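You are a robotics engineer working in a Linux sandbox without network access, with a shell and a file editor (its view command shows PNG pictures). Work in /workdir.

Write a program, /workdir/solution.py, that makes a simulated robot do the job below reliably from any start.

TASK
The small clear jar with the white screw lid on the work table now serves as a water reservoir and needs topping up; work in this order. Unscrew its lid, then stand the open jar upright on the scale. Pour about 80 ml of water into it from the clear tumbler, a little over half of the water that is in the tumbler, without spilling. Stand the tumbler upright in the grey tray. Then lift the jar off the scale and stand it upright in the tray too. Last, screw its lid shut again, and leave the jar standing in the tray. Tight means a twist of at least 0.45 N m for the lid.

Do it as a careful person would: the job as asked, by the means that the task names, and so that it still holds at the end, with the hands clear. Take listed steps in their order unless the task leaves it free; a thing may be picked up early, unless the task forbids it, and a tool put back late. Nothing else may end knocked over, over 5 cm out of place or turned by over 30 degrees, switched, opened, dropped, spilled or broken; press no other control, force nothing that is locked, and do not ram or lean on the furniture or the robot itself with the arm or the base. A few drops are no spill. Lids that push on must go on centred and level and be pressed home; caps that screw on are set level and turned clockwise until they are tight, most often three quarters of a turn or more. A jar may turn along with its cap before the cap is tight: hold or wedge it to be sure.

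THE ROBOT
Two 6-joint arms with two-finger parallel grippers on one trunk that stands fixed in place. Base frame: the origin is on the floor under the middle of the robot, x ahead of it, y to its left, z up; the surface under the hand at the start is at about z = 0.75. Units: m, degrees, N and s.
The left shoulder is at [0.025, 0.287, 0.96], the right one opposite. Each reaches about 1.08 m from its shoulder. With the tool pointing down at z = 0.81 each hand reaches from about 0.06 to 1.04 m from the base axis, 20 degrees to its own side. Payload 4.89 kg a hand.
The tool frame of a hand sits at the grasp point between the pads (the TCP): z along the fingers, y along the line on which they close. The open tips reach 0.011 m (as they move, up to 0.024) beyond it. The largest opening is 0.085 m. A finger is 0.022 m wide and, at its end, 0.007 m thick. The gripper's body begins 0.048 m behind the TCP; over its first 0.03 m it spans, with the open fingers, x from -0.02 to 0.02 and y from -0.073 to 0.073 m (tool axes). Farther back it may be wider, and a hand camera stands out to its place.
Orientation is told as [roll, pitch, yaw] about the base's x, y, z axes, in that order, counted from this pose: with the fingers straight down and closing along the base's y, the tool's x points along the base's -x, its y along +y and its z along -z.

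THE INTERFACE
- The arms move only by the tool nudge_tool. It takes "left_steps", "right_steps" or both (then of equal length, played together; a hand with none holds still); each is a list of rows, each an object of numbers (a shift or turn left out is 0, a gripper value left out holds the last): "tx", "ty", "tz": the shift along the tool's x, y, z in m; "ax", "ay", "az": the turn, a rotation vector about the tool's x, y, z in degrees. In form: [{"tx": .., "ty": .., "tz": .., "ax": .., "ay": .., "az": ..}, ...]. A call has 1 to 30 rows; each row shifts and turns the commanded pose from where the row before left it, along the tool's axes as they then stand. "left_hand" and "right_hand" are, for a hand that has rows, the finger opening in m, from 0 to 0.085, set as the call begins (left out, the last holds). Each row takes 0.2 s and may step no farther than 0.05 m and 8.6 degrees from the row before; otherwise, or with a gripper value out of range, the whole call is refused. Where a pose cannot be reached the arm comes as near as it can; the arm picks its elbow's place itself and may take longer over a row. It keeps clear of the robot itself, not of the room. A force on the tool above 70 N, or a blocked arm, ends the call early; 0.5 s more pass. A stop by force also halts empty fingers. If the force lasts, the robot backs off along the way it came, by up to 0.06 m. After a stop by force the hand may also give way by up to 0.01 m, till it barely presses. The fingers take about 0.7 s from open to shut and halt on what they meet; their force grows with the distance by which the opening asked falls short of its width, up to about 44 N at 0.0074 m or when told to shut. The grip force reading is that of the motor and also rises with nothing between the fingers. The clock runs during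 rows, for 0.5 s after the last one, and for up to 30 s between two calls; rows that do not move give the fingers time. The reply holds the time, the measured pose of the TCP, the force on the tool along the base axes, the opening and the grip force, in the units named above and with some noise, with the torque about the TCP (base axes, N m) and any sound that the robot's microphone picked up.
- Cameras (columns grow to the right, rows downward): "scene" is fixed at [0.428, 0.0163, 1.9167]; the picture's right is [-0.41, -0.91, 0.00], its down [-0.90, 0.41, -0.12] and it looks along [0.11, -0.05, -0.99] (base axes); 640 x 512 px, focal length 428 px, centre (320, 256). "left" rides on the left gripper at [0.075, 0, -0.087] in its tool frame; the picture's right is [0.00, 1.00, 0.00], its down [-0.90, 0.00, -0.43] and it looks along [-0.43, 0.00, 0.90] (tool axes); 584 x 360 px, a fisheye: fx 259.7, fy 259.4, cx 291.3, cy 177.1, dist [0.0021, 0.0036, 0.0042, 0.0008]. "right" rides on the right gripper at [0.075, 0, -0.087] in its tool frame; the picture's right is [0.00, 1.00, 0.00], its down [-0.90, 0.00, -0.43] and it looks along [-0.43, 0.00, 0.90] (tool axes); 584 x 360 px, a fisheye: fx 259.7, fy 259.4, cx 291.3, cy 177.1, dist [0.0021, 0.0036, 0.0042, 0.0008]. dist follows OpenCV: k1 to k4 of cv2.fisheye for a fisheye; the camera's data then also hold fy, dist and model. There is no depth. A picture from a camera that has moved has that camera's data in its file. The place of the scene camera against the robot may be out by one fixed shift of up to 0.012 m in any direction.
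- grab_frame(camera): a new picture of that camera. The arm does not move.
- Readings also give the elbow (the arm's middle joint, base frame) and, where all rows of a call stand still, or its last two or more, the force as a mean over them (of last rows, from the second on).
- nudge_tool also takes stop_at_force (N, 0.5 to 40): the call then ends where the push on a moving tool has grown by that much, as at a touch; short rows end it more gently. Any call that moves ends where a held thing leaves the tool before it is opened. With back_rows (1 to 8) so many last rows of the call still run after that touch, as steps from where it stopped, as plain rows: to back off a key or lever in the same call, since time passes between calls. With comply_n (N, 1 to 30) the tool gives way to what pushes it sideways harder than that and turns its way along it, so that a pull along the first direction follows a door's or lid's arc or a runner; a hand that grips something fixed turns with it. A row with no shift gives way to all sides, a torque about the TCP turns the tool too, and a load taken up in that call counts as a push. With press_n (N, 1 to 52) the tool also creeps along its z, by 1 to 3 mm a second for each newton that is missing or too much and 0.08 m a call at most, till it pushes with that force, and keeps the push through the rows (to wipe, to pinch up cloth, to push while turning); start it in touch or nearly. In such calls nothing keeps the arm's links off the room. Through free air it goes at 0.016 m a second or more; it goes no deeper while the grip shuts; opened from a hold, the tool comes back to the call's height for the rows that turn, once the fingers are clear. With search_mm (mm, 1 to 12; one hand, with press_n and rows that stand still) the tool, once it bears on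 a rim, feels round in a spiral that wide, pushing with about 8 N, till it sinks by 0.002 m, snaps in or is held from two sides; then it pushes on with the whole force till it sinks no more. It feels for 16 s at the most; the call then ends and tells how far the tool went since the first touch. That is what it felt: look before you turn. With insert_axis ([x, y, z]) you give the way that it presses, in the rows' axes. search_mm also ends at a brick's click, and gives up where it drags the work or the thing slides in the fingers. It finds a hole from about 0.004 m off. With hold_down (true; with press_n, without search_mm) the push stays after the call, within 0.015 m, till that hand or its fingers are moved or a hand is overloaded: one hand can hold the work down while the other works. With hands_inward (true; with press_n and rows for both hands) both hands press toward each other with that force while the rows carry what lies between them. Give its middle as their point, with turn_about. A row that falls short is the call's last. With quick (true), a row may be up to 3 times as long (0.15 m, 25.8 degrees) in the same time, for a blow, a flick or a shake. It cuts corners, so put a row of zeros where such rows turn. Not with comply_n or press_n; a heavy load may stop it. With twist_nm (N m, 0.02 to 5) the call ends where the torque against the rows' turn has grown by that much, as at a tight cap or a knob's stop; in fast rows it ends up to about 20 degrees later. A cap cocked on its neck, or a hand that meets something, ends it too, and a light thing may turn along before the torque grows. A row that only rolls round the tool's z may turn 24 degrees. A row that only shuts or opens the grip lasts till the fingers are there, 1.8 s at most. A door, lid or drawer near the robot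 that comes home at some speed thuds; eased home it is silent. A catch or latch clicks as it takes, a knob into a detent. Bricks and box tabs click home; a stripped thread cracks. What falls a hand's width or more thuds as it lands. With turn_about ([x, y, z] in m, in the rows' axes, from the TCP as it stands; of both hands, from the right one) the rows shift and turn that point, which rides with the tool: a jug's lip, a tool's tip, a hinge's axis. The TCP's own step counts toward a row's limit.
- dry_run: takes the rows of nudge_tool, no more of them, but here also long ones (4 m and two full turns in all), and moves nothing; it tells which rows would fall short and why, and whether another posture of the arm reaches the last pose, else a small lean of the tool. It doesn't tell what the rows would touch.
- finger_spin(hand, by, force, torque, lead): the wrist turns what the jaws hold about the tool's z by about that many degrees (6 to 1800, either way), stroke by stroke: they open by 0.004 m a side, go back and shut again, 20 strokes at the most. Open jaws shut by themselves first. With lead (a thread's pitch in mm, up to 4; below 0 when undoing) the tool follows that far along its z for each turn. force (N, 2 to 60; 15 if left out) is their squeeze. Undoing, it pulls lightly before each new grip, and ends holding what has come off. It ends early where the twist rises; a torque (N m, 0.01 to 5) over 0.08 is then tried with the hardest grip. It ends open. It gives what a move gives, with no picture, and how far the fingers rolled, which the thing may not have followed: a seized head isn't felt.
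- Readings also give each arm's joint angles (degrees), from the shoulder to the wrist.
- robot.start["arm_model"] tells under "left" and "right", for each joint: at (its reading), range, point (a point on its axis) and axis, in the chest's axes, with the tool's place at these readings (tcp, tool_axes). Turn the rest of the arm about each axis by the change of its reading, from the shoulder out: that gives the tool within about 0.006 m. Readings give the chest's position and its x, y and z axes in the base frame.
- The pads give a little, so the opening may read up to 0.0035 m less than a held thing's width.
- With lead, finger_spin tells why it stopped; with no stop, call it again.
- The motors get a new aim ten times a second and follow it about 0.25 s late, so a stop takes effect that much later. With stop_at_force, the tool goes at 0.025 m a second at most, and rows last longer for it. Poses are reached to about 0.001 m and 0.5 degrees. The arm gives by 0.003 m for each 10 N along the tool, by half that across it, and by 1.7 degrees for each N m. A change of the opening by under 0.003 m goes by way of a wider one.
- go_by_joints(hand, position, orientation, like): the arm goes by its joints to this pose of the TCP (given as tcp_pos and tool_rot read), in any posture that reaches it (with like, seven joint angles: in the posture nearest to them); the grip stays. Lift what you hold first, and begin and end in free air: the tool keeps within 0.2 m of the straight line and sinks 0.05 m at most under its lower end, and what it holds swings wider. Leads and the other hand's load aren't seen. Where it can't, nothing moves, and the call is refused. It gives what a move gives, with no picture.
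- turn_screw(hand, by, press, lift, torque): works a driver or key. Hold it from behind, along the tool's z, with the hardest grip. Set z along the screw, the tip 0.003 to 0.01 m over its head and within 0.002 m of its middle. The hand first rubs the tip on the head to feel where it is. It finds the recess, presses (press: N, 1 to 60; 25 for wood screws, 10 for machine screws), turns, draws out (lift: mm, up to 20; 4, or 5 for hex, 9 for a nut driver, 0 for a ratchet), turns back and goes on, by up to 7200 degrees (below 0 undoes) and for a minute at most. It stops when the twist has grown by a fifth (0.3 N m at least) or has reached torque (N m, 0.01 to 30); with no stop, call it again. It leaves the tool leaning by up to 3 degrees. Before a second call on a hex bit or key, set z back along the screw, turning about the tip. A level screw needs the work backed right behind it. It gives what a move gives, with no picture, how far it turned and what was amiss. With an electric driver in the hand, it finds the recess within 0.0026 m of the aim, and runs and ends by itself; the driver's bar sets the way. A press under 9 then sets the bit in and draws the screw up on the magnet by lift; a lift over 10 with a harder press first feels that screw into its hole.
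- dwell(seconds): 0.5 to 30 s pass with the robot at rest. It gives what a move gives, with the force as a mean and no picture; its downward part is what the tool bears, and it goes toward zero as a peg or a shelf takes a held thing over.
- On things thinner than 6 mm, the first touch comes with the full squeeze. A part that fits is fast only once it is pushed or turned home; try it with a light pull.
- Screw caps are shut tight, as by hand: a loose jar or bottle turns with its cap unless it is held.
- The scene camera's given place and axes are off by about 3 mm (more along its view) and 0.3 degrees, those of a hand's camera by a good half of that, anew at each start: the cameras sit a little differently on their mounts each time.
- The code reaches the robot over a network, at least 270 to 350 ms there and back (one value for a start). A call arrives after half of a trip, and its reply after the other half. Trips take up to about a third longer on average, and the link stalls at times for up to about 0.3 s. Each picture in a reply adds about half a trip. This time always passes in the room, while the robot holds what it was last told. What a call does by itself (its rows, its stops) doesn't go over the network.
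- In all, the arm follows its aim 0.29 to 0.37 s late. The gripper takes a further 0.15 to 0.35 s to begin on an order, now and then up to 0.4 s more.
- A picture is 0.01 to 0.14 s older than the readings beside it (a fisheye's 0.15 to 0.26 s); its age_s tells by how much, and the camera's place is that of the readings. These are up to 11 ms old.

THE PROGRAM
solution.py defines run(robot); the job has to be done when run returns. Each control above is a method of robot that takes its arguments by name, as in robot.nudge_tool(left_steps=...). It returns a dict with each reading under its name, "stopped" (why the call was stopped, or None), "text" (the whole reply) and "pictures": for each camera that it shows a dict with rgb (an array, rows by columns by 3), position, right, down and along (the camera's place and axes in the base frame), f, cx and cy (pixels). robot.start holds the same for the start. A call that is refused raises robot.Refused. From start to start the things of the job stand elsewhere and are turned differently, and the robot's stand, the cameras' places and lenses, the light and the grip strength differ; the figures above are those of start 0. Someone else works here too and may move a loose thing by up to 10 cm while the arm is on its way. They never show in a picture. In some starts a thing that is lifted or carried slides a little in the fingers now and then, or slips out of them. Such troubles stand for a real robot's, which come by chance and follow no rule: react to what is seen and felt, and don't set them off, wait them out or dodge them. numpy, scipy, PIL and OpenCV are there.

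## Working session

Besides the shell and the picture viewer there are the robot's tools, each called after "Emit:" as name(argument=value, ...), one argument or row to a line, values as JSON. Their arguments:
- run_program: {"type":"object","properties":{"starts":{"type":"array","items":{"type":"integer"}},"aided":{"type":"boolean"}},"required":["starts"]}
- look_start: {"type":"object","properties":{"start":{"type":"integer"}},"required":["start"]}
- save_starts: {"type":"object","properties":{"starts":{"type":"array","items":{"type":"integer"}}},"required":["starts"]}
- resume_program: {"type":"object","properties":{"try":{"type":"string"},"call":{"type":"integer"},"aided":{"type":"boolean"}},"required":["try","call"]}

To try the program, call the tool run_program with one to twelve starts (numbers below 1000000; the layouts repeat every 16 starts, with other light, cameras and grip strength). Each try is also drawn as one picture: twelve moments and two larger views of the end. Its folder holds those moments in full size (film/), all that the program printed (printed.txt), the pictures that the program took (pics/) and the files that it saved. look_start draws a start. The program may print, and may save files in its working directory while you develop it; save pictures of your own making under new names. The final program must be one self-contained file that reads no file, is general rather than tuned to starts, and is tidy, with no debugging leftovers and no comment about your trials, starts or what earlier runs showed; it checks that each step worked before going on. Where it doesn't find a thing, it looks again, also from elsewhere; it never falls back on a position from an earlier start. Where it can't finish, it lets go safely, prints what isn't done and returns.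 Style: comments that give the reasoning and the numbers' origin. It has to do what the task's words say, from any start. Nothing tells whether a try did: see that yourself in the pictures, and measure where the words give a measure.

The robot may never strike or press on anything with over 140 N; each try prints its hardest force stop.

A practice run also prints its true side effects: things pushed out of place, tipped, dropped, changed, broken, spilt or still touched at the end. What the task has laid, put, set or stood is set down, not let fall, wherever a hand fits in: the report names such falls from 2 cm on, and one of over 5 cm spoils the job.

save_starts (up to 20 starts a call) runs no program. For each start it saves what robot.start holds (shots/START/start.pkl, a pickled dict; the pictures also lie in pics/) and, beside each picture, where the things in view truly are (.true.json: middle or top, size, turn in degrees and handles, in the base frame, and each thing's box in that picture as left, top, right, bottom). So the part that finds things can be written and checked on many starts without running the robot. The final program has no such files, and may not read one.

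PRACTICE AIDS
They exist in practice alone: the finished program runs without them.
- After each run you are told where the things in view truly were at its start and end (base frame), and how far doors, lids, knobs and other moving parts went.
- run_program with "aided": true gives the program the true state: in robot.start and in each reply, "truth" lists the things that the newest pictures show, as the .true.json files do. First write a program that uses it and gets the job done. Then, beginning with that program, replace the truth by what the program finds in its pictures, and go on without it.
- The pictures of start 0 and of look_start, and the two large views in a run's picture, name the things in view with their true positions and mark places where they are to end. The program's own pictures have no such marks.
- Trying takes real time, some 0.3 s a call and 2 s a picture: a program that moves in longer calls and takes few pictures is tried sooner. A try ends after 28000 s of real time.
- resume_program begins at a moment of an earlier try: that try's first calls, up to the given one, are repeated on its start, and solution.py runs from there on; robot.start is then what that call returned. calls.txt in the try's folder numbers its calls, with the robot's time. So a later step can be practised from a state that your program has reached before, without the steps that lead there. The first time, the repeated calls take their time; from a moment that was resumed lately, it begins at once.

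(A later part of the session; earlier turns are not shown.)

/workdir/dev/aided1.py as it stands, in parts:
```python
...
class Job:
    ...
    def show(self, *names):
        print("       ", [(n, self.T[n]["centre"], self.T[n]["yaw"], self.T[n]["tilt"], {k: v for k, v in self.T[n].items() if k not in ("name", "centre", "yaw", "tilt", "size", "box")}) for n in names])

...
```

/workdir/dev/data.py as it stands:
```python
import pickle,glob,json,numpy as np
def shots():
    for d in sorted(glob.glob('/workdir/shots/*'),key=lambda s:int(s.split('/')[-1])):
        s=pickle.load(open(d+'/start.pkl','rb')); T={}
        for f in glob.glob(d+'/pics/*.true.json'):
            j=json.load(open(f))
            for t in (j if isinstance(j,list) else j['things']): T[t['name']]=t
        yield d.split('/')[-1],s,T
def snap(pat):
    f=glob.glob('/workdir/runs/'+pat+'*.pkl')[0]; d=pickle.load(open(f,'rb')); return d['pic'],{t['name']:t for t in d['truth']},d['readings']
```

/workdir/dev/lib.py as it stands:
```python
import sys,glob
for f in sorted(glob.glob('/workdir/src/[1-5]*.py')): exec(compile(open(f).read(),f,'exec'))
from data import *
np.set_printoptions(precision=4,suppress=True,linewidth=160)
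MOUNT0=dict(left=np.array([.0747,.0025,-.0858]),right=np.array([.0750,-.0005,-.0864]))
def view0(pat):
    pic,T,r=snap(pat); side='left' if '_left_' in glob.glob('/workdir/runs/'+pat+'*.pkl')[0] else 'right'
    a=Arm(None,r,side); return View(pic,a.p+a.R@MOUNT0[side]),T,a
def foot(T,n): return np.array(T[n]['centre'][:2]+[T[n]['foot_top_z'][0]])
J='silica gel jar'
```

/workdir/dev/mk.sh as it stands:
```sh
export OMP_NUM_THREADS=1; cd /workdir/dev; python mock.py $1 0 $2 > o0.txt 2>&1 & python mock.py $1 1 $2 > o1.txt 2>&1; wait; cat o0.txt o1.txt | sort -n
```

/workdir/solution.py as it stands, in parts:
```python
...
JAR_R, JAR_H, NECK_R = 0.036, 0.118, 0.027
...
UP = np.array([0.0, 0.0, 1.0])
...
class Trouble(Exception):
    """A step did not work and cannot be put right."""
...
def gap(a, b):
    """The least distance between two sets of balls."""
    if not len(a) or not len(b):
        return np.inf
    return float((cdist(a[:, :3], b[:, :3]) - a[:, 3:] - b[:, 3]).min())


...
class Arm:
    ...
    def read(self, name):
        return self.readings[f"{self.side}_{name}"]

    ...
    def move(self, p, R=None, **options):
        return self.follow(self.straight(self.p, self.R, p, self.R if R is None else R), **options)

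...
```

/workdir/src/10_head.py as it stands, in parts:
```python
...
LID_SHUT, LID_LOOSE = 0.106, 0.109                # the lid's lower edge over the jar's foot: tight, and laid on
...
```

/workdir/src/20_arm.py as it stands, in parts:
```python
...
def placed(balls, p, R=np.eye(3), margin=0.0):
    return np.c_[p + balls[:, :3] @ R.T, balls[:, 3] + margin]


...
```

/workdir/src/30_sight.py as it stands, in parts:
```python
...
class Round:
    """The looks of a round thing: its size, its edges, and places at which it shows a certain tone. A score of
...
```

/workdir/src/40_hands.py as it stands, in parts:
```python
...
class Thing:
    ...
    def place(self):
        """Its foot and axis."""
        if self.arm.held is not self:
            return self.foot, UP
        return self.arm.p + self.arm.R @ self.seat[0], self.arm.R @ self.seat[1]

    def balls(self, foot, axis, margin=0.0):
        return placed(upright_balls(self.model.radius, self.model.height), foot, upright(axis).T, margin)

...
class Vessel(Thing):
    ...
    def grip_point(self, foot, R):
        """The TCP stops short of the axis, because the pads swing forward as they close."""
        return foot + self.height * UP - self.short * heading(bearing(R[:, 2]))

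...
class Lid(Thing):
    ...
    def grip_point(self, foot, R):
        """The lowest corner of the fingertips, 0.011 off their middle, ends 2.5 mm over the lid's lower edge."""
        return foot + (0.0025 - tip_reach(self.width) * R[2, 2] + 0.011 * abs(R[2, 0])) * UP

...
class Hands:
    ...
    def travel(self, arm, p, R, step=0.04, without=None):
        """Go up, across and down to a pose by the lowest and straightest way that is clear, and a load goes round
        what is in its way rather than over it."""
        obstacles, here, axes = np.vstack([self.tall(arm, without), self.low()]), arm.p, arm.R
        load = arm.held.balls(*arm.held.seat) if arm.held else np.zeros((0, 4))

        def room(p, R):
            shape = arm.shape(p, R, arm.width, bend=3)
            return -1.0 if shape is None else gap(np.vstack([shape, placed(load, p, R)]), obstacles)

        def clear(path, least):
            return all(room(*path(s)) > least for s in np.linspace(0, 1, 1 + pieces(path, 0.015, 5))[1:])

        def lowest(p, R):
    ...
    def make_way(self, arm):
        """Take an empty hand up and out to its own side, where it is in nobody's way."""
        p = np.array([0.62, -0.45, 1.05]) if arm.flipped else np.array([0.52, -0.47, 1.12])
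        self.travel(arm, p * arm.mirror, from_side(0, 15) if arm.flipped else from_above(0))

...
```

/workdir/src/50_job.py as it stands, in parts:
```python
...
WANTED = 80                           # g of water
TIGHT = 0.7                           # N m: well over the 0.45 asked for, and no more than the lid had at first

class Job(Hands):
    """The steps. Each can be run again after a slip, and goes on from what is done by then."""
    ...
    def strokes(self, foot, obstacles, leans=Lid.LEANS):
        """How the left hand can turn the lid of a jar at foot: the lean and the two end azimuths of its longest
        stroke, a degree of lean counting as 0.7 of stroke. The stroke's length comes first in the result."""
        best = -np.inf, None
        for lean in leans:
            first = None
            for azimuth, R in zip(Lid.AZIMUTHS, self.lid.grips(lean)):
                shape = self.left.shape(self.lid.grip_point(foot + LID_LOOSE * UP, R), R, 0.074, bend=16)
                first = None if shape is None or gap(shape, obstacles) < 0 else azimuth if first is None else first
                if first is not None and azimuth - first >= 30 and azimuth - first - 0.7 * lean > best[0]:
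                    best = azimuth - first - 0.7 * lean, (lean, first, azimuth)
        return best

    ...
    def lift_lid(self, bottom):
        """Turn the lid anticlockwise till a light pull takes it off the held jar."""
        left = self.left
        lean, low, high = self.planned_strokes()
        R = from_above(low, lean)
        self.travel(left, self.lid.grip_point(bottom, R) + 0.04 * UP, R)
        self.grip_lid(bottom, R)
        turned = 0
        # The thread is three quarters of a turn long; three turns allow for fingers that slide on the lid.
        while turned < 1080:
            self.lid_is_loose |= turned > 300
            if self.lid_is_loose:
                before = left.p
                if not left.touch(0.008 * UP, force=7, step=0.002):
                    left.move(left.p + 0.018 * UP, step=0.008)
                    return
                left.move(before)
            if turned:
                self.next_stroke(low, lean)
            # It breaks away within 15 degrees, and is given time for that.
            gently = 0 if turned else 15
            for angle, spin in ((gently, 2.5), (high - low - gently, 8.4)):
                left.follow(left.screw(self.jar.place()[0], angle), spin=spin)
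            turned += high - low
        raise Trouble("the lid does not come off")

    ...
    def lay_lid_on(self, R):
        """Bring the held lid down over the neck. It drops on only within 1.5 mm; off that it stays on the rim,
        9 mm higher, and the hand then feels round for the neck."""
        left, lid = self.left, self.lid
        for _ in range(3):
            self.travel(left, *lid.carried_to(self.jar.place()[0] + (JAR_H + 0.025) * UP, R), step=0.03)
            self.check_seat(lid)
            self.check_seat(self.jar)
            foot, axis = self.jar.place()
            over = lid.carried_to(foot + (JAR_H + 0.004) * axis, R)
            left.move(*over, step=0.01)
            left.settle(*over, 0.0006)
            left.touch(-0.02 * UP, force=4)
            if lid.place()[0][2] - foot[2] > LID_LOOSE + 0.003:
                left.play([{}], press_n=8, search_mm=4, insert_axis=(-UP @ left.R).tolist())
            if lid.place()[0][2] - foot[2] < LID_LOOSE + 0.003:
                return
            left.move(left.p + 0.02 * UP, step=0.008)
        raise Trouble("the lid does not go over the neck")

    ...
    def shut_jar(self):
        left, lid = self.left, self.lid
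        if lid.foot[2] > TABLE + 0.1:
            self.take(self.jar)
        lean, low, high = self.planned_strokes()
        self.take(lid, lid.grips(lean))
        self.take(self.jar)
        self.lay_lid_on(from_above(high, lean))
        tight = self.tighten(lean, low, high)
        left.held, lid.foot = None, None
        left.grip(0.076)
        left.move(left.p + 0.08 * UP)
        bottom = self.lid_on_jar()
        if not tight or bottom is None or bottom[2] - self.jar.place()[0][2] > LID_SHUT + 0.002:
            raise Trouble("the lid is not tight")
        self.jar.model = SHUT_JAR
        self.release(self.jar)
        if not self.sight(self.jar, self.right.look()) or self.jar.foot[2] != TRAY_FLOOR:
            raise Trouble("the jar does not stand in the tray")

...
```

```bash
cd /workdir; cat src/30_sight.py src/35_models.py
```

```text
# ----------------------------------------------------------------------------------------------------------------
# Sight. The things are clear or white on a white table, so they are found by their outlines: a model's edges are
# projected into the picture, and the pose wins at which the picture has edges that run the same way.
# ----------------------------------------------------------------------------------------------------------------

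def blurred(image, sigma):
    return cv2.GaussianBlur(image, (0, 0), sigma)


class View:
    """A picture with its camera, and maps of its edges and tones."""

    def __init__(self, picture, eye=None):
        self.picture = picture
        self.axes = np.array([picture[k] for k in ("right", "down", "along")], float)
        self.eye = np.array(picture["position"] if eye is None else eye, float)
        # On a log scale an edge counts the same in light and in shade; the 30 keeps the grain of dark parts down.
        image = blurred(np.log(picture["rgb"].astype(np.float32) + 30), 0.7)
        grey = image.mean(2)
        table = grey > np.percentile(grey, 90) - 0.3
        gx, gy = (cv2.Sobel(image, cv2.CV_32F, a, 1 - a) / 8 for a in (1, 0))
        energy = (gx * gx + gy * gy).sum(2)
        floor = 3 * np.median(energy[table]) + 2e-5
        # The direction is kept as a doubled angle, so that light-on-dark and dark-on-light count alike. Each edge
        # is scaled to the strongest one next to it, so that a faint one counts as much as a bold one, and to the
        # slope that is left after a wide blur, which puts down soft shadows.
        soft = (blurred(gx, 4.0) ** 2 + blurred(gy, 4.0) ** 2).sum(2)
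        scale = cv2.dilate(energy, np.ones((5, 5))) + floor + 3 * soft
        # Tones count from the table's: lid and table are alike, and the tray is 0.35 to 0.55 darker.
        tint = image - np.median(image[table], 0)
        pale = np.clip((0.3 - np.ptp(tint, axis=2)) / 0.1, 0, 1) * np.clip((tint.mean(2) + 0.8) / 0.2, 0, 1)
        dark_line = cv2.morphologyEx(grey, cv2.MORPH_BLACKHAT, np.ones((9, 9)))
        self.maps = {"edges": np.dstack([(gx * gx - gy * gy).sum(2), 2 * (gx * gy).sum(2)]) / scale[..., None],
                     "blank": pale / (1 + energy / (floor + 5e-4)),
                     "grey": np.clip(2 - np.abs(tint.mean(2) + 0.45) / 0.17, 0.5, 1),
                     "dark line": cv2.dilate(np.clip(dark_line / 0.15, 0, 1), np.ones((3, 3)))}
        self.softened = {}

    def pixels(self, points):
        """Column and row of points in the base frame, counted from the middle of the first pixel."""
        c = self.picture
        x, y, z = np.moveaxis((points - self.eye) @ self.axes.T, -1, 0)
        if c.get("model") == "fisheye":
            r = np.hypot(x, y) + 1e-9
            angle = np.minimum(np.arctan2(r, z), 1.5)
            gain = angle * np.polyval(np.r_[c["dist"][::-1], 1], angle * angle) / r
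        else:
            gain = 1 / z
        return c["cx"] - 0.5 + c["f"] * gain * x, c["cy"] - 0.5 + c.get("fy", c["f"]) * gain * y

    def sample(self, name, u, v, blur):
        if (name, blur) not in self.softened:
            self.softened[name, blur] = blurred(np.float32(self.maps[name]), blur)
        return cv2.remap(self.softened[name, blur], np.float32(u), np.float32(v), cv2.INTER_LINEAR)

    def tone(self, name, points, blur):
        return self.sample(name, *self.pixels(points), blur if blur > 1 else 0.4)

    def agreement(self, points, tangents, thickness, blur):
        """For each model point, about -1 to 1: how well an edge in the picture runs along its tangent. A point in
        the middle of a rod looks for the edge at the rod's side."""
        u, v = self.pixels(points)
        u2, v2 = self.pixels(points + 0.001 * tangents)
        length = np.hypot(u2 - u, v2 - v) + 1e-9
        nx, ny = (v2 - v) / length, (u - u2) / length
        aside = thickness * self.picture["f"] / np.linalg.norm(points - self.eye, axis=-1)
        edges = self.sample("edges", u + aside * nx, v + aside * ny, blur) * np.hypot(1, blur / 1.1)
        return edges[..., 0] * (nx * nx - ny * ny) + edges[..., 1] * 2 * nx * ny


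def grid(*ticks):
    return np.stack(np.meshgrid(*ticks, indexing="ij"), -1).reshape(-1, len(ticks))


def near(pose, reach):
    """Ranges round a place, and round a yaw as far as moves an edge 0.1 m from the middle by reach."""
    return [(v - r, v + r) for v, r in zip(pose, (reach, reach, 600 * reach))]


def climb(score, start, steps, halvings):
    """Go uphill from start over a star of neighbours, halving the steps at each top. Gives the score and the top."""
    star = grid(*[[0, -1, 1]] * len(start)) * steps
    for _ in range(halvings):
        for _ in range(8):
            scores = score(start + star)
            start = start + star[scores.argmax()]
            if scores.argmax() == 0:
                break
        star = star / 2
    return float(scores.max()), start


def search(view, score, ranges, steps, middle, keep=8):
    """Try a grid of poses, climb from its best peaks, and give them as (score, pose), the best first.
    score(poses, blur) rates poses; the blur is matched to the grid's step as it looks at the point middle, so
    that no peak falls through."""
    ticks = [np.arange(low, high + step / 2, step) for (low, high), step in zip(ranges, steps)]
    poses = grid(*ticks)
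    pixels_a_step = steps[0] * view.picture["f"] / norm(middle - view.eye)
    blur = float(np.clip(np.round(0.9 * pixels_a_step) / 2, 0.8, 4.0))
    coarse = np.concatenate([score(part, blur) for part in np.array_split(poses, 1 + len(poses) // 2000)])
    cube = coarse.reshape([len(t) for t in ticks])
    peaks = np.flatnonzero(cube == ndimage.maximum_filter(cube, 3))
    found = []
    for pose in poses[peaks[np.argsort(-coarse[peaks])[:keep]]]:
        _, pose = climb(lambda p: score(p, blur), pose, np.array(steps) / 2, 2)
        found.append(climb(lambda p: score(p, 0.8), pose, np.array(steps) / 4, 4))
    return sorted(found, key=lambda f: -f[0])


def arc(radius, height, count, span=360.0, thickness=0.0):
    """Part of a level circle on a vessel, its middle facing the camera.
    Rows: radius, height, angle, side (0 here), thickness."""
    angles = np.radians(span) * ((np.arange(count) + 0.5) / count - 0.5)
    return np.array([[radius, height, a, 0, thickness] for a in angles])


def walls(low, high, count):
    """The two silhouette lines of a vessel (side 1 and -1), between two (radius, height)."""
    return np.array([[r, h, 0, side, 0] for r, h in np.linspace(low, high, count) for side in (1, -1)])


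class Round:
    """The looks of a round thing: its size, its edges, and places at which it shows a certain tone. A score of
    sure lies between what it gets in a close picture (0.3 to 0.5) and what anything else gets."""

    def __init__(self, radius, height, sure, edges, tone=None, tone_at=np.zeros((0, 5))):
        self.radius, self.height, self.sure = radius, height, sure
        self.rows, self.count, self.tone = np.vstack(edges + [tone_at]), sum(map(len, edges)), tone

    def rate(self, view, feet, blur, axes=UP):
        """How well it fits the picture, for many places of its foot."""
        radius, height, angle, side, thickness = self.rows.T
        axes = np.broadcast_to(axes, feet.shape)
        toward = view.eye - feet
        toward -= axes * (toward * axes).sum(1, keepdims=True)
        distance = np.linalg.norm(toward, axis=1, keepdims=True) + 1e-9
        u, w, axes = (toward / distance)[:, None], np.cross(axes, toward / distance)[:, None], axes[:, None]
        angle = (angle + side * np.arccos(np.minimum(radius / distance, 1)))[..., None]
        points = feet[:, None] + radius[:, None] * (np.cos(angle) * u + np.sin(angle) * w) + height[:, None] * axes
        tangents = np.where(side[:, None] == 0, np.cos(angle) * w - np.sin(angle) * u, axes)
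        n = self.count
        score = view.agreement(points[:, :n], tangents[:, :n], thickness[:n], blur).mean(1)
        return score * view.tone(self.tone, points[:, n:], blur).mean(1) if self.tone else score

    def search(self, view, ranges, step, floor):
        """Where it stands upright; a pose is (x, y), and floor(poses) tells the height of what it stands on."""
        return search(view, lambda xy, blur: self.rate(view, np.c_[xy, floor(xy)], blur),
                      ranges, (step, step), at(np.mean(ranges, 1), TABLE + self.height / 2))

    def search_held(self, view, foot, axis, p, R):
        """Where it is in a hand at (p, R), near the given foot and axis. Between two flat pads it can only slide
        along the tool's x and z and swivel about its y. Gives the score, the foot and the axis."""
        def placed(poses):
            swivel = Rotation.from_rotvec(np.radians(poses[:, 2:]) * R[:, 1])
            return p + swivel.apply(foot - p) + poses[:, :2] @ R.T[::2], swivel.apply(axis)

        def rate(poses, blur):
            feet, axes = placed(poses)
            return self.rate(view, feet, blur, axes)
        fits = (search(view, rate, [(-0.002, 0.002), (-0.002, 0.002), (-2, 2)], (0.001, 0.001, 2.0), p, 1)[0],
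                search(view, rate, [(-0.02, 0.02), (-0.02, 0.02), (-24, 24)], (0.002, 0.002, 4.0), p, 4)[0])
        # It is taken to have slid only if that fits clearly better.
        score, pose = fits[fits[1][0] > fits[0][0] + 0.04]
        return score, *(v[0] for v in placed(pose[None]))


def line(a, b, count):
    """Points on a straight edge. Rows: the point and its tangent."""
    a, b = np.array(a, float), np.array(b, float)
    return np.c_[np.linspace(a, b, count), np.tile((b - a) / norm(b - a), (count, 1))]


def rectangle(half, z, count, x=0.0):
    """The four sides of a level rectangle, without its rounded corners."""
    a, b = 0.8 * np.array(half)
    return np.vstack([side for s in (1, -1) for side in (line([x + s * half[0], -b, z], [x + s * half[0], b, z], count),
                                                         line([x - a, s * half[1], z], [x + a, s * half[1], z], count))])


class Flat:
    """The looks of a low thing with straight edges, whose pose is (x, y, yaw)."""

    def __init__(self, edges, tone=None, tone_at=np.zeros((0, 6))):
        self.rows, self.count, self.tone = np.vstack(edges + [tone_at]), sum(map(len, edges)), tone

    def rate(self, view, poses, blur):
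        c, s = np.cos(np.radians(poses[:, 2:])), np.sin(np.radians(poses[:, 2:]))
        points, tangents = (np.stack([c * x - s * y, s * x + c * y, z + 0 * c], -1)
                            for x, y, z in (self.rows.T[:3], self.rows.T[3:]))
        points[..., :2] += poses[:, None, :2]
        n = self.count
        score = view.agreement(points[:, :n], tangents[:, :n], 0.0, blur).mean(1)
        return score * view.tone(self.tone, points[:, n:], blur).mean(1) if self.tone else score

    def search(self, view, ranges, step):
        return search(view, lambda poses, blur: self.rate(view, poses, blur), ranges, (step, step, 600 * step),
                      at(np.mean(ranges, 1), TABLE))


# The edges that each thing shows, measured in close pictures; heights count from its foot.
LID_EDGES = np.vstack([arc(0.0303, 0.0155, 28), arc(0.0305, 0.0, 8, 150), walls((0.0307, 0.004), (0.0307, 0.012), 2)])
LID_TOP = np.vstack([arc(0.02, 0.0155, 8), arc(0.008, 0.0155, 4)])
ON_JAR = np.array([0, LID_SHUT, 0, 0, 0])
BODY_EDGES = [walls((0.0361, 0.012), (0.0361, 0.085), 7), arc(0.034, 0.004, 5, 140),
              arc(0.0362, 0.0505, 5, 140), arc(0.032, 0.0937, 4, 140)]                     # the label's two edges
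BEAD_EDGES = [arc(0.029, 0.1034, 24, thickness=s * 0.00145) for s in (1, -1)]              # the ring under the thread
RIM_EDGES = [arc(TUMBLER_R, 0.0914, 20, thickness=s * 0.0008) for s in (1, -1)]
GLASS_EDGES = [walls((0.0362, 0.008), (0.0394, 0.08), 7), arc(0.0363, 0.003, 6, 140)]
LID = Round(LID_R, LID_H, 0.2, [LID_EDGES], "blank", LID_TOP)
SHUT_JAR = Round(JAR_R, LID_SHUT + LID_H, 0.18, BODY_EDGES + [LID_EDGES + ON_JAR], "blank", LID_TOP + ON_JAR)
OPEN_JAR = Round(JAR_R, JAR_H, 0.25, BODY_EDGES + BEAD_EDGES)
TUMBLER = Round(TUMBLER_R, TUMBLER_H, 0.18, RIM_EDGES + GLASS_EDGES, "dark line", arc(TUMBLER_R, 0.0914, 20))
DISPLAY = Flat([rectangle(DISPLAY_HALF, SCALE_TOP, 10)])
SCALE = Flat([rectangle(SCALE_HALF, SCALE_TOP, 8), rectangle(DISPLAY_HALF, SCALE_TOP, 2, DISPLAY_X)])
TRAY = Flat([rectangle(TRAY_HALF, TRAY_RIM, 7), rectangle(TRAY_HALF - 0.003, TRAY_FLOOR, 4)],
            "grey", rectangle(TRAY_HALF / 2, TRAY_FLOOR, 3))

# The edges of the open fingers that a hand's own camera sees, in the tool frame.
FINGER_EDGES = np.vstack([edge for s in (1, -1) for edge in (
    line([0.011, s * 0.0445, -0.022], [0.011, s * 0.0445, 0.004], 6),
    line([0.011, s * 0.04975, -0.022], [0.011, s * 0.04975, 0.004], 6),
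    line([-0.011, s * 0.0432, -0.02], [-0.011, s * 0.0432, 0.003], 6),
    line([0.008, s * 0.0425, 0.0096], [-0.008, s * 0.0425, 0.0096], 6),
    line([0.011, s * 0.0435, 0.0078], [0.011, s * 0.0485, 0.0078], 4))])

# The display's digits at 1 mm a character, averaged from close pictures of it.
FONT = """
....++++.......+++.......+++++......+++++.........+++....++++++++.....++++.....++++++++....+++++......+++++...
..+#####+.....+###+....++#####+....#######+......+###+..+#######+...+######...+########+..+######+...+#####+..
.+##+++##+..+#####+....+##++###+..+##++####......####+..+##+...+....###++##+...+++++###+.+##+.+###..+##+++##+.
.+##...+##..+++###+...+##+...##+..+#+...###.....+####+..+##........+##...+++........+##..###...+##+.##+...+##.
.##+...+##.....+##+.....+....###........+##....+#####+..+##........##+.............+##+..###...+##+.##+...+##+
.##+...+##+....+##+.........+##+.......+##+....##++##+..+###+#++...##+++++.........###...+##+..##+.+##+...+##+
+##+...+##+....+##+.........###+.....+###+....+#+.+##+..########+..########+......+##+....+######...###...+##+
.##+...+##+....+##+.......+###+......+###+...+#+..+##+..+##+++###+.###+++###......##+.....+######+..+###++###+
.##+...+##+....+##+......+###+........++##+..##+..+##+........+##+.###...+##+....+##+....+##+..###...+#######+
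.##+...+##+....+##+.....+###+...........+##++###++####+........###.##+...+##+....###....+##+...+##+....++.+##+
.###...+##.....+##+....+##+.......++....+##+###########.......+##+.##+...+##+...+##+....+##+...+###.......+##.
.+##+..###.....+##+....###+......+###...+##+.+++++###+..+##+..+##+.+##+..+##+...+##+.....##+...+##+.+#+...##+.
..###+###+..+++####++.+####+++++..+########.......+##+..+###+###+...###+###+....+##+.....+##+++###..+###+###+.
..+#####+...+########++#########+..+######+.......+##+...+#####+....+#####+.....+##+......+######+...+#####+..
....+++......+++++++...+++..+++......+++............+......+++.........+++.......++.........+++........+++....
"""
DIGITS = np.hsplit(np.array([[".+#".index(c) for c in row] for row in FONT.split()], float), 10)


def camera_mount(picture, p, R):
    """Where a hand's camera truly sits, in the tool frame, from how it sees its own open fingers. The given place
    is off by up to 4 mm, and the lid has to meet the neck within about 1 mm."""
    view = View(picture)
    points, tangents = p + FINGER_EDGES[:, :3] @ R.T, FINGER_EDGES[:, 3:] @ R.T

    def rate(errors, blur):
        return view.agreement(points - (errors @ R.T)[:, None], tangents, 0.0, blur).mean(1)
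    score, error = search(view, rate, [(-0.006, 0.006)] * 3, (0.001,) * 3, p, 3)[0]
    return (view.eye - p) @ R + (error if score > 0.45 else 0)


def locate(find, views, ranges, step, enough, allowed):
    """The pose of a thing that may be hidden in some of the views, or None. find is its model's search. One view's
    best guesses are tried in all of them, and the two best scores must add up to enough. The scene camera, which
    comes first, is up to 0.016 off, so a hand's camera gives the pose if it sees the thing nearly as well."""
    for first in views:
        found = []
        for guess in [pose for _, pose in find(first, ranges, step) if allowed(pose)][:3]:
            scores, poses = zip(*[find(view, near(guess, 0.016), 0.004)[0] for view in views])
            found.append((sum(sorted(scores)[-2:]), poses[np.argmax((scores[0] - 0.1,) + scores[1:])]))
        score, pose = max(found, key=lambda f: f[0], default=(0, None))
        if score > enough:
            return pose
    return None


def bare_spots(views, spots):
    """Those spots round which some view shows nothing but table, out to 0.06."""
    disc = np.array([r * heading(a) for r in (0.012, 0.024, 0.036, 0.048, 0.06) for a in range(0, 360, 10)])
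    points = np.c_[spots, np.full(len(spots), TABLE)][:, None] + disc
    blank = np.max([view.tone("blank", points, 0.8) for view in views], 0)
    return spots[np.percentile(blank, 2, axis=1) > 0.6]


def read_display(view, pose):
    """The three digits in the display that lies near this pose, or None. Their cells are 11.2 mm apart."""
    score, (x, y, yaw) = DISPLAY.search(view, near(pose, 0.018), 0.003)[0]
    grey = np.float32(view.picture["rgb"].mean(2))
    cell = grid(np.linspace(0.009, -0.005, 15), np.linspace(0.005, -0.005, 11), [0.0])
    shifts = grid(np.linspace(-0.001, 0.001, 5), np.linspace(-0.001, 0.001, 5), [0.0])
    font = np.array([(d - d.mean()).ravel() / norm(d - d.mean()) for d in DIGITS])
    number = 0
    for middle in (0.0201, 0.0089, -0.0023):
        points = at((x, y), SCALE_TOP) + (cell + shifts[:, None] + [0, middle, 0]) @ turn(UP, yaw).T
        ink = -cv2.remap(grey, *map(np.float32, view.pixels(points)), cv2.INTER_LINEAR)
        ink -= ink.mean(1, keepdims=True)
        likeness = (ink @ font.T / (np.linalg.norm(ink, axis=1, keepdims=True) + 1e-9)).max(0)
        if score < 0.35 or likeness.max() < 0.7:      # a display scores about 0.7, and the right digit over 0.8
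            return None
        number = 10 * number + int(likeness.argmax())
    return number
```

```bash
cd /workdir; cat mock.py mk.sh lib.py; ls; ls runs
```

```text
dev
pics
runs
shots
solution.py
src
start0
002_start0
003_start0
004_start0
005_start0
006_start0
007_start0
008_start0
009_start0
010_start0cat: mock.py: No such file or directory
cat: mk.sh: No such file or directory
cat: lib.py: No such file or directory
```

```bash
cd /workdir/dev; ls; cat mock.py mk.sh lib.py data.py
```

```text
a.png
aided1.py
b.png
bare.pkl
c1.py
c2.py
c3.py
c4.py
c5.py
clr.py
clr2.py
d1.py
d2.py
d3.py
d4.py
d5.py
data.py
disp.pkl
e1.py
e2.py
e3.py
e4.py
e5.py
e6.py
e7.py
e8.py
e_jar.txt
e_scale.txt
e_tray.txt
e_tum.txt
f1.py
f2.py
f3.py
grid.py
kin.py
lib.py
m0.png
m1.png
m2.png
m3.png
mk.sh
mock.py
mont.py
o0.txt
o1.txt
ov.py
pm.py
pour1.py
pour2.py
pour_common.py
pr.sh
prof.py
rect.py
screw1.py
study.py
study2.py
study3.py
summ.py
vs.py
x1.py
x2.py
x3.py
x_lib.py
from lib import *
import lib,time,traceback
class Refused(Exception): pass
class Fake:
    Refused=Refused
    def __init__(s,start,T,rng,move,slip):
        s.start=start; s.r={k:v for k,v in start.items() if k!='pictures'}; s.rng=rng; s.t=0; s.calls=0; s.pics=0
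        s.A={k:Arm(None,s.r,k) for k in('left','right')}
        s.pose={k:(a.p,a.R) for k,a in s.A.items()}; s.flip=dict(left=False,right=False)
        s.foot=dict(jar=at(T[J]['centre'],TABLE),tumbler=at(T['tumbler']['centre'],TABLE)); s.foot['lid']=s.foot['jar']+LID_SHUT*UP
        t=T['print tray']; s.tray=np.r_[t['top'][:2],(t['yaw']+180)%180-90]; s.scale=np.r_[T['kitchen scale pan']['top'][:2],0]-[.018,0,0]
        s.held=dict(left=None,right=None); s.thread=265; s.on=True; s.toMove=set(move); s.slip=slip; s.worst={}; s.events=[]; s.poured=0; s.high=0
    def floor(s,n,f):
        if n=='lid' and norm((f-s.foot['jar'])[:2])<.02: return s.foot['jar'][2]+LID_LOOSE-PITCH*max(s.thread,0)/360
        return s.job.footing(f)[2]
    def pub(s,k):
        p,R=s.pose[k]; s.r[k+'_tcp_pos']=list(p); s.r[k+'_tool_rot']=list(Rotation.from_matrix(R@POINTING_DOWN).as_euler('xyz',degrees=True))
        q=s.A[k].solve(p,R,s.flip[k])
        if q is None or (q[0]<RANGES[:,0]).any() or (q[0]>RANGES[:,1]).any(): raise RuntimeError('unreachable %s %s %s'%(k,p,q and q[0]))
        s.r[k+'_joint angles']=list(np.insert(q[0],2,0))
    def note(s,w,g):
        if g<s.worst.get(w,(9,))[0]: s.worst[w]=(round(g*1000),s.job.step)
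    def check(s,k):
        sh={j:a.present_shape() for j,a in s.A.items()}
        s.note('arms',gap(sh['left'],sh['right'])) if True else 0
        M=dict(jar=(JAR_R,JAR_H),tumbler=(TUMBLER_R,TUMBLER_H),lid=(LID_R,LID_H))
        B={n:placed(upright_balls(*M[n]),f) for n,f in s.foot.items()}
        for n in B:
            if norm((s.foot[n]-s.pose[k][0])[:2])>.069 and not(n=='jar' and s.held[k]=='tumbler' and s.job.step=='pour'):
                g=gap(sh[k],B[n])
                if g*1000<s.worst.get(n,(9e9,))[0]: s.worst[n]=(round(g*1000),s.job.step)
        if s.held[k] in('jar','tumbler') and s.job.step!='pour': s.high=max(s.high,s.foot[s.held[k]][2]-TABLE)
    def note(s,w,g):
        if g*1000<s.worst.get(w,(9e9,))[0]: s.worst[w]=(round(g*1000),s.job.step)
    def nudge_tool(s,stop_at_force=None,twist_nm=None,**kw):
        k='left' if 'left_steps' in kw else 'right'; rows=kw[k+'_steps']; stopped=None; s.calls+=1; s.t+=.85
        assert 1<=len(rows)<=30,len(rows)
        if k+'_hand' in kw:
            w=kw[k+'_hand']; s.t+=.9; s.held[k]=None
            if w==0:
                for t in(s.job.jar,s.job.tumbler,s.job.lid):
                    if t.arm.side==k and norm(t.grip_point(s.foot[t.name],s.pose[k][1])-s.pose[k][0])<.006:
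                        w=t.width; s.held[k]=t.name; s.rel=getattr(s,'rel',{}); s.rel[k]=(s.foot[t.name]-s.pose[k][0])@s.pose[k][1]
            s.r[k+'_width']=w
        for r in rows:
            d=np.array([r.get(c,0) for c in('tx','ty','tz')]); a=np.array([r.get(c,0) for c in('ax','ay','az')])
            assert norm(d)<=.05 and norm(a)<=8.6,(norm(d),norm(a))
            s.t+=max(.2,norm(d)/.025 if stop_at_force else 0)
            p,R=s.pose[k]; s.pose[k]=p+R@d,R@turn(a,1); n=s.held[k]
            if n:
                f=s.pose[k][0]+s.pose[k][1]@s.rel[k]
                if n=='lid' and s.on:
                    s.thread-=(R@a)[2]
                    if s.thread>0 and (R@d)[2]>0 and stop_at_force: s.pose[k]=p,R; stopped='pull'; break
                    if f[2]>s.foot['jar'][2]+.116:
                        assert s.thread<=0,'lid torn off'; s.on=False
                    tw=max(0,(s.thread-243)*.03) if (R@a)[2]<0 else 0; s.r[k+'_ft_torque']=[0,0,tw]
                    if twist_nm and tw>twist_nm: stopped='twist'
                elif f[2]<s.floor(n,f)-.0005 and s.job.step!='pour':
                    assert stop_at_force,'rammed %s %s'%(n,f)
                    s.pose[k]=s.pose[k][0]+(s.floor(n,f)-f[2])*UP,s.pose[k][1]; f[2]=s.floor(n,f); stopped='touch'
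                    if n=='lid' and f[2]>.85: s.on=True; s.thread=0
                if n=='jar' and s.on: s.foot['lid']=s.foot['lid']+f-s.foot['jar']
                s.foot[n]=f
                if n=='tumbler' and s.job.tumbler.seat and (s.pose[k][1]@s.job.tumbler.seat[1])[2]<.45: s.poured=79
                if s.slip and getattr(s.job,n).seat and .02<f[2]-s.floor(n,f)<.05 and s.rng.random()<.02 and not s.poured==-1 and (s.pose[k][1]@getattr(s.job,n).seat[1])[2]>.99:
                    s.slip-=1; dz=(s.floor(n,f)-f[2])*UP; s.foot[n]=f+dz; s.held[k]=None; s.r[k+'_width']=0.; stopped='left'; s.events.append('slip %s@%s'%(n,s.job.step))
                    if n=='jar' and s.on: s.foot['lid']=s.foot['lid']+dz
                    if n=='lid' and s.foot[n][2]>.85: s.on=True; s.thread=0
            for m in list(s.toMove):
                if norm(s.pose[k][0]-s.foot[m]-.05*UP)<s.trig and k==('right' if m=='jar' else 'left') and s.flip[k]:
                    for _ in range(100):
                        f=s.foot[m]+s.rng.uniform(.04,.1)*heading(s.rng.uniform(0,360)); o=s.foot['jar' if m!='jar' else 'tumbler']
                        if f[0]>.345 and f[1]<s.scale[1]+.25 and norm(f-o)>.11 and norm(f-s.foot['lid'])>.09 and (np.abs((f-s.scale)[:2])>SCALE_HALF+.045).any() and gap(s.A[k].present_shape(),placed(upright_balls(.04,.12),f))>.01:
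                            if m=='jar': s.foot['lid']=s.foot['lid']+f-s.foot[m]
                            s.foot[m]=f; s.events.append('moved %s %s'%(m,np.round(f[:2],2))); break
                    s.toMove.remove(m)
            s.pub(k); s.check(k)
            if stopped: break
        s.pub(k); return dict(s.r,stopped=stopped)
    def go_by_joints(s,hand,position,orientation,like):
        s.t+=4.3; s.calls+=1; s.flip[hand]=like[5]<0; s.pose[hand]=np.array(position),Rotation.from_euler('xyz',orientation,degrees=True).as_matrix()@POINTING_DOWN; s.pub(hand); return dict(s.r,stopped=None)
    def grab_frame(s,camera): s.t+=1.1; s.pics+=1; return dict(pictures={camera:None})
class MJ(Job):
    step=''
    def attempt(s,step): s.step=step.__name__; t=s.robot.t; Job.attempt(s,step); s.times.append(round(s.robot.t-t))
    def survey(s):
        F=s.robot; s.flats={TRAY:F.tray,SCALE:F.scale}; s.jar.foot=F.foot['jar'].copy(); s.tumbler.foot=F.foot['tumbler'].copy(); s.bare=s.B; F.t+=8
        for a in s.arms: a.mount=np.zeros(3)
    def sight(s,t,v):
        f=s.robot.foot[t.name]; ok=norm(f-t.foot)<.125 and f[2]<.8
        if ok: t.foot=s.footing(f)
        return ok
    def hunt_for(s,t,r,v=None):
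        if s.robot.foot[t.name][2]>.8: raise Trouble('hunt')
        t.foot=s.footing(s.robot.foot[t.name]); s.robot.events.append('hunt')
    def check_scene(s): s.robot.t+=2;s.robot.pics+=1
    def check_seat(s,t): t.arm.look()
    def sight_tray(s,v): pass
    def lid_on_jar(s): s.right.look(); return s.robot.foot['lid'].copy() if s.robot.on else None
    def planned_strokes(s,*a):
        r=Job.planned_strokes(s,*a); s.plans.append(r); return r
lib.View=lambda *a:None
BARE=pickle.load(open('bare.pkl','rb'))
def one(n,st,T,seed,move,slip):
    rng=np.random.default_rng(seed); F=Fake(st,T,rng,move,slip); F.trig=rng.uniform(.15,.3); j=MJ(F); F.job=j; j.B=BARE[n]; j.times=[]; j.plans=[]
    lib.read_display=lambda v,p:184+F.poured; out=[]; lib.print=lambda *a:out.append(' '.join(map(str,a)))
    t=time.time()
    try: j.run()
    except Exception as e: out.append('EXC '+j.step+' '+traceback.format_exc()[-250:])
    out=[o for o in out if not o.startswith('scale')]
    print(n.rjust(2),seed,'%3.0fs'%F.t,j.times,'cpu %.0f'%(time.time()-t),F.calls,F.pics,'high %.2f'%F.high,j.plans,{k:v for k,v in F.worst.items() if v[0]<6},F.events,out,flush=True)
if __name__=='__main__':
    mode=sys.argv[1]; part=int(sys.argv[2])
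    for n,st,T in shots():
        if (int(n)%2==part and len(sys.argv)<5 and (int(n)<16 or mode!='plain')) or n in sys.argv[4:]:
            one(n,st,T,int(sys.argv[3])*100+int(n),['jar','tumbler'] if 'move' in mode else [],2 if 'slip' in mode else 0)
export OMP_NUM_THREADS=1; cd /workdir/dev; python mock.py $1 0 $2 > o0.txt 2>&1 & python mock.py $1 1 $2 > o1.txt 2>&1; wait; cat o0.txt o1.txt | sort -n
import sys,glob
for f in sorted(glob.glob('/workdir/src/[1-5]*.py')): exec(compile(open(f).read(),f,'exec'))
from data import *
np.set_printoptions(precision=4,suppress=True,linewidth=160)
MOUNT0=dict(left=np.array([.0747,.0025,-.0858]),right=np.array([.0750,-.0005,-.0864]))
def view0(pat):
    pic,T,r=snap(pat); side='left' if '_left_' in glob.glob('/workdir/runs/'+pat+'*.pkl')[0] else 'right'
    a=Arm(None,r,side); return View(pic,a.p+a.R@MOUNT0[side]),T,a
def foot(T,n): return np.array(T[n]['centre'][:2]+[T[n]['foot_top_z'][0]])
J='silica gel jar'
import pickle,glob,json,numpy as np
def shots():
    for d in sorted(glob.glob('/workdir/shots/*'),key=lambda s:int(s.split('/')[-1])):
        s=pickle.load(open(d+'/start.pkl','rb')); T={}
        for f in glob.glob(d+'/pics/*.true.json'):
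            j=json.load(open(f))
            for t in (j if isinstance(j,list) else j['things']): T[t['name']]=t
        yield d.split('/')[-1],s,T
def snap(pat):
    f=glob.glob('/workdir/runs/'+pat+'*.pkl')[0]; d=pickle.load(open(f,'rb')); return d['pic'],{t['name']:t for t in d['truth']},d['readings']
```

```bash
cd /workdir/dev; time bash mk.sh plain 0; cat pr.sh; ls ../runs/010_start0 | head; head -20 ../runs/010_start0/calls.txt
```

```text
  return turn(np.cross(axis, UP), np.degrees(1 / np.sinc(np.arccos(min(axis[2], 1.0)) / np.pi)))
 0 0 270s [8, 89, 23, 46, 24, 25] cpu 13 75 31 high 0.04 [(0, -115, 60), (15, -100, 35)] {} [] ["EXC shut_jar se RuntimeError('unreachable %s %s %s'%(k,p,q and q[0]))\n                                                                          ^^^^^^^^^^^^^^^^^^^^^^^^^^^^^^^^^^^^^^^^^^^^^^^^^^^^^^^^^^^\nRuntimeError: unreachable left [0.9085 0.0999 0.9642] None\n"]
/workdir/src/10_head.py:63: RuntimeWarning: invalid value encountered in arccos
 1 1 219s [8, 77, 23, 46, 24, 24] cpu 12 59 28 high 0.04 [(0, -115, 60), (0, -115, 60)] {} [] ['EXC shut_jar ^^^^^^^^^^^^^^^^^^^^^^^^^^^^^^^^^^^^^^^^^^^^^^^^^^^^^^^^^^^^^^^^^^^^^^^^^^^^^^\n  File "/workdir/src/40_hands.py", line 209, in travel\n    heights = np.arange(max(lowest(here, axes), lowest(p, R)), 1.3, 0.04)\nValueError: arange: cannot compute length\n']
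 2 2  17s [8] cpu 0 3 0 high 0.00 [] {} [] ['Stopped: there is no room to take the jar. Not done: unscrew the lid, stand the jar on the scale, pour the water, stand the tumbler in the tray, stand the jar in the tray, screw the lid shut.']
 3 3 273s [8, 84, 23, 45, 24, 25, 64] cpu 15 76 32 high 0.04 [(0, -115, 60), (0, -115, 60)] {} [] ['Done.']
 4 4 277s [8, 81, 23, 45, 25, 25, 70] cpu 12 79 32 high 0.04 [(0, -115, 60), (25, -85, 20)] {} [] ['Done.']
 5 5 268s [8, 79, 24, 44, 25, 25, 64] cpu 15 75 32 high 0.04 [(0, -115, 60), (0, -115, 60)] {} [] ['Done.']
 6 6 278s [8, 88, 23, 46, 25, 25, 64] cpu 16 78 33 high 0.04 [(0, -115, 60), (0, -115, 60)] {} [] ['Done.']
 7 7 273s [8, 82, 23, 48, 24, 24, 64] cpu 15 76 32 high 0.04 [(0, -115, 60), (0, -115, 60)] {} [] ['Done.']
 8 8 261s [8, 78, 23, 45, 25, 24] cpu 14 73 30 high 0.04 [(0, -115, 60), (0, -115, 60)] {} [] ["EXC shut_jar se RuntimeError('unreachable %s %s %s'%(k,p,q and q[0]))\n                                                                          ^^^^^^^^^^^^^^^^^^^^^^^^^^^^^^^^^^^^^^^^^^^^^^^^^^^^^^^^^^^\nRuntimeError: unreachable left [0.9159 0.1546 0.9486] None\n"]
 9 9 268s [8, 80, 22, 46, 25, 24, 64] cpu 15 75 32 high 0.04 [(0, -115, 60), (0, -115, 60)] {} [] ['Done.']
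10 10 273s [8, 79, 22, 46, 25, 25, 70] cpu 14 78 32 high 0.04 [(0, -115, 60), (25, -80, 20)] {} [] ['Done.']
11 11 272s [8, 85, 24, 43, 24, 25, 64] cpu 15 77 32 high 0.04 [(0, -115, 60), (0, -115, 60)] {} [] ['Done.']
12 12  18s [8] cpu 1 3 0 high 0.00 [] {} [] ['Stopped: there is no room to take the jar. Not done: unscrew the lid, stand the jar on the scale, pour the water, stand the tumbler in the tray, stand the jar in the tray, screw the lid shut.']
13 13 304s [8, 80, 24, 44, 25, 25, 98] cpu 11 94 32 high 0.04 [(0, -115, 60), (35, -65, -25)] {} [] ['Done.']
14 14 269s [8, 80, 23, 45, 24, 24, 64] cpu 15 75 32 high 0.04 [(0, -115, 60), (0, -115, 60)] {} [] ['Done.']
15 15 282s [8, 83, 24, 46, 25, 25, 73] cpu 11 79 32 high 0.04 [(0, -115, 60), (15, -75, 35)] {} [] ['Done.']
#!/bin/bash
sed -e "s/stopped in row \([0-9]*\) ([a-z]* hand): the \([a-z]*\).*/STOP \1 \2/; s/'foot_top_z': //g; s/silica gel //" runs/$1*/printed.txt | cut -c1-${2:-170}
01_left_high.pkl
02_left_h27.pkl
03_right_h27.pkl
04_right_set.pkl
05_right_set.pkl
06_right_set.pkl
07_right_let_go.pkl
08_left_lean_open.pkl
09_left_lean_held.pkl
10_left_lean_up.pkl
1 3.3 s nudge_tool
2 5.6 s nudge_tool
3 9.8 s go_by_joints
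4 10.1 s grab_frame
5 13.8 s nudge_tool
6 15.3 s nudge_tool
7 15.5 s grab_frame
8 17.9 s nudge_tool
9 18.2 s grab_frame
10 20.8 s nudge_tool
11 22.3 s nudge_tool
12 22.7 s grab_frame
13 25.3 s nudge_tool
14 25.6 s grab_frame
15 27.7 s nudge_tool
16 30.6 s nudge_tool
17 32.2 s nudge_tool
18 32.6 s grab_frame
19 36.3 s nudge_tool
20 36.4 s grab_frame
real	1m50.098s
user	3m13.228s
sys	0m0.501s
```

```bash
cd /workdir && python - <<'E'
import re
def sub(f,a,b):
    s=open(f).read(); assert s.count(a)==1,(f,a,s.count(a)); open(f,'w').write(s.replace(a,b))
sub('src/40_hands.py',"""        load = arm.held.balls(*arm.held.seat) if arm.held else np.zeros((0, 4))
""","""        load = placed(arm.held.balls(*arm.held.place()), -here @ axes, axes.T) if arm.held else np.zeros((0, 4))
""")
sub('src/50_job.py',"""                shape = self.left.shape(self.lid.grip_point(foot + LID_LOOSE * UP, R), R, 0.074, bend=16)
                first = None if shape is None or gap(shape, obstacles) < 0 else azimuth if first is None else first
""","""                p = self.lid.grip_point(foot + LID_LOOSE * UP, R)
                shape, lifted = self.left.shape(p, R, 0.074, bend=16), self.left.shape(p + HOVER * UP, R, bend=5)
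                free = shape is not None and lifted is not None and gap(shape, obstacles) > 0
                first = None if not free else azimuth if first is None else first
""")
sub('src/50_job.py',"""TIGHT = 0.7 ""","""HOVER = 0.03                          # the lid comes and goes this far over its seat, 0.021 over the neck
TIGHT = 0.7 """)
sub('src/50_job.py',"(JAR_H + 0.025) * UP, R), step=0.03)","(LID_LOOSE + HOVER) * UP, R), step=0.03)")
sub('src/50_job.py',"self.lid.grip_point(bottom, R) + 0.04 * UP, R)","self.lid.grip_point(bottom, R) + HOVER * UP, R)")
sub('src/50_job.py',"""        left.move(left.p + 0.08 * UP)
""","""        left.move(left.p + HOVER * UP, step=0.012)
        self.make_way(left)
""")
E
cat > src/90_debug.py <<'E'


# ---- development only ----
import pickle, json, time
np.set_printoptions(precision=4, suppress=True, linewidth=200)
DBG = dict(n=0, t=0.0, job=None)
def _r(v, k=4):
    return None if v is None else np.round(np.asarray(v, float), k).tolist()
def log(*a): print(f"[{DBG['n']:3d} {DBG['t']:5.1f}]", *a)
class Spy:
    def __init__(s, robot): s._r = robot; s.start = robot.start; s.Refused = robot.Refused
    def __getattr__(s, name):
        def f(**kw):
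            r = getattr(s._r, name)(**kw); DBG['n'] += 1; DBG['t'] = r.get('time', DBG['t'])
            if name == 'grab_frame':
                c = kw['camera']; j = DBG['job']
                pickle.dump(dict(pic=r['pictures'][c], readings=dict(j.left.readings, pictures=None), truth=r.get('truth', []), mount=[a.mount for a in j.arms]), open(f"{DBG['n']:03d}_{c}_.pkl", 'wb'))
                log('PIC', c)
            else:
                for k in ('left', 'right'):
                    if k + '_steps' in kw or kw.get('hand') == k:
                        o = {a: b for a, b in kw.items() if a not in (k + '_steps', 'position', 'orientation', 'like', 'insert_axis', 'hand')}
                        log(' ', k[0].upper(), len(kw.get(k + '_steps', [])), o or '', 'p', _r(r[k + '_tcp_pos']), 'w', r[k + '_width'], 'F', r[k + '_contact_force'], 'Tz', r[k + '_ft_torque'][2], ('STOP ' + str(r['stopped'])[:70]) if r['stopped'] else '', r.get('sound') or '')
                if 'search_mm' in kw: log(r['text'])
            return r
        return f
def _wrap(cls, name, show):
    old = getattr(cls, name)
    def new(s, *a, **k):
        t = time.process_time(); r = old(s, *a, **k); log(name, show(s, a, r), 'cpu %.1f' % (time.process_time() - t)); return r
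    setattr(cls, name, new)
_wrap(Round, 'search_held', lambda s, a, r: (round(r[0], 2), 'foot', _r(r[1]), 'shift', _r(r[1] - a[1]), 'lean', _r(np.degrees(r[2][:2]), 1)))
_rs = Round.search
def _search(s, *a, **k):
    r = _rs(s, *a, **k); DBG.setdefault('fits', []).append((round(r[0][0], 2), _r(r[0][1]))); return r
Round.search = _search
def _fits():
    return DBG.pop('fits', [])[-4:]
_wrap(Hands, 'sight', lambda s, a, r: (a[0].name, r, _r(a[0].foot), _fits()[-2:]))
_wrap(Hands, 'hunt', lambda s, a, r: (a[0], _r(r), _fits() and ''))
_wrap(Hands, 'check_scene', lambda s, a, r: ([_r(v) for v in s.flats.values()], _fits()))
_wrap(Job, 'lid_on_jar', lambda s, a, r: (_r(r), 'jar', _r(s.jar.place()[0])))
_wrap(Job, 'weigh', lambda s, a, r: r)
_wrap(Job, 'planned_strokes', lambda s, a, r: r)
_wrap(Job, 'sight_tray', lambda s, a, r: _r(s.flats[TRAY]))
_wrap(Job, 'lay_lid_on', lambda s, a, r: _r(s.lid.place()[0] - s.jar.place()[0]))
_wrap(Job, 'tighten', lambda s, a, r: r)
MODELS = dict(SHUT_JAR=SHUT_JAR, OPEN_JAR=OPEN_JAR, TUMBLER=TUMBLER, LID=LID)
def dump_state(j):
    d = dict(n=DBG['n'], flats=[_r(j.flats[f], 5) for f in (TRAY, SCALE)] if j.flats else None, mounts=[_r(a.mount, 5) for a in j.arms], bare=_r(j.bare),
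             things={t.name: dict(foot=_r(t.foot, 5), seat=_r(t.seat, 5), held=t.arm.held is t, model=[k for k, v in MODELS.items() if v is t.model][0]) for t in (j.jar, j.tumbler, j.lid)},
             other={k: (v.item() if isinstance(v, np.generic) else v) for k, v in vars(j).items() if v is None or isinstance(v, (bool, int, float, np.generic)) and k != 'bare'})
    json.dump(d, open(f"state_{DBG['n']:03d}.json", 'w'))
def load_state(j, d):
    A = lambda v: None if v is None else np.array(v)
    DBG['n'] = d['n']; j.flats = {TRAY: A(d['flats'][0]), SCALE: A(d['flats'][1])}; j.bare = A(d['bare'])
    for a, m in zip(j.arms, d['mounts']): a.mount = A(m)
    for t in (j.jar, j.tumbler, j.lid):
        e = d['things'][t.name]; t.foot = A(e['foot']); t.seat = None if e['seat'] is None else tuple(A(e['seat'])); t.model = MODELS[e['model']]
        if e['held']: t.arm.held = t
    vars(j).update(d['other'])
RESUME = None
_attempt = Job.attempt
def attempt(s, step):
    global RESUME
    if RESUME:
        if step.__name__ != RESUME[0]: return
        load_state(s, RESUME[1]); RESUME = None
    log('=====', step.__name__); dump_state(s)
    if step.__name__ == DBG.get('stop'): raise Trouble('asked to stop')
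    return _attempt(s, step)
Job.attempt = attempt
def run(robot):
    DBG['job'] = Job(Spy(robot)); DBG['job'].run(); log('end')
E
cat > dev/build.sh <<'E'
#!/bin/bash
# build.sh [final] | build.sh RUN CALL STEP [STOPSTEP]
cd /workdir; cat src/[1-5]*.py > solution.py
[ "$1" = final ] && exit
cat src/90_debug.py >> solution.py
if [ -n "$2" ]; then python - "$@" >> solution.py <<'P'
import sys,glob,json
d=json.load(open(glob.glob('/workdir/runs/%s*/state_%03d.json'%(sys.argv[1],int(sys.argv[2])))[0]))
print('RESUME = (%r, %r)'%(sys.argv[3],d))
if len(sys.argv)>4: print('DBG["stop"] = %r'%sys.argv[4])
P
fi
python -c "import solution"
E
chmod +x dev/build.sh; dev/build.sh; cd dev; OMP_NUM_THREADS=1; export OMP_NUM_THREADS; (python mock.py plain 0 0 0 13 & python mock.py plain 0 0 1 15; wait); grep -n "grab_frame" -A3 aided1.py | head -20
```

```text
 0 0 280s [8, 88, 23, 46, 24, 25, 66] cpu 16 78 33 high 0.04 [(0, -115, 60), (15, -100, 35)] {} [] ['Done.']
 1 1 269s [8, 76, 23, 46, 24, 24, 67] cpu 16 75 32 high 0.04 [(0, -115, 60), (0, -115, 60)] {} [] ['Done.']
13 13 309s [8, 80, 24, 44, 25, 25, 103] cpu 12 95 32 high 0.04 [(0, -115, 60), (35, -65, -25)] {} [] ['Done.']
15 15 285s [8, 81, 24, 46, 25, 25, 77] cpu 14 79 32 high 0.04 [(0, -115, 60), (15, -75, 35)] {} [] ['Done.']
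23:        rep = self.robot.grab_frame(camera=camera)
24-        for t in rep["truth"]:
25-            self.T[t["name"]] = t
26-        self.n += 1
```

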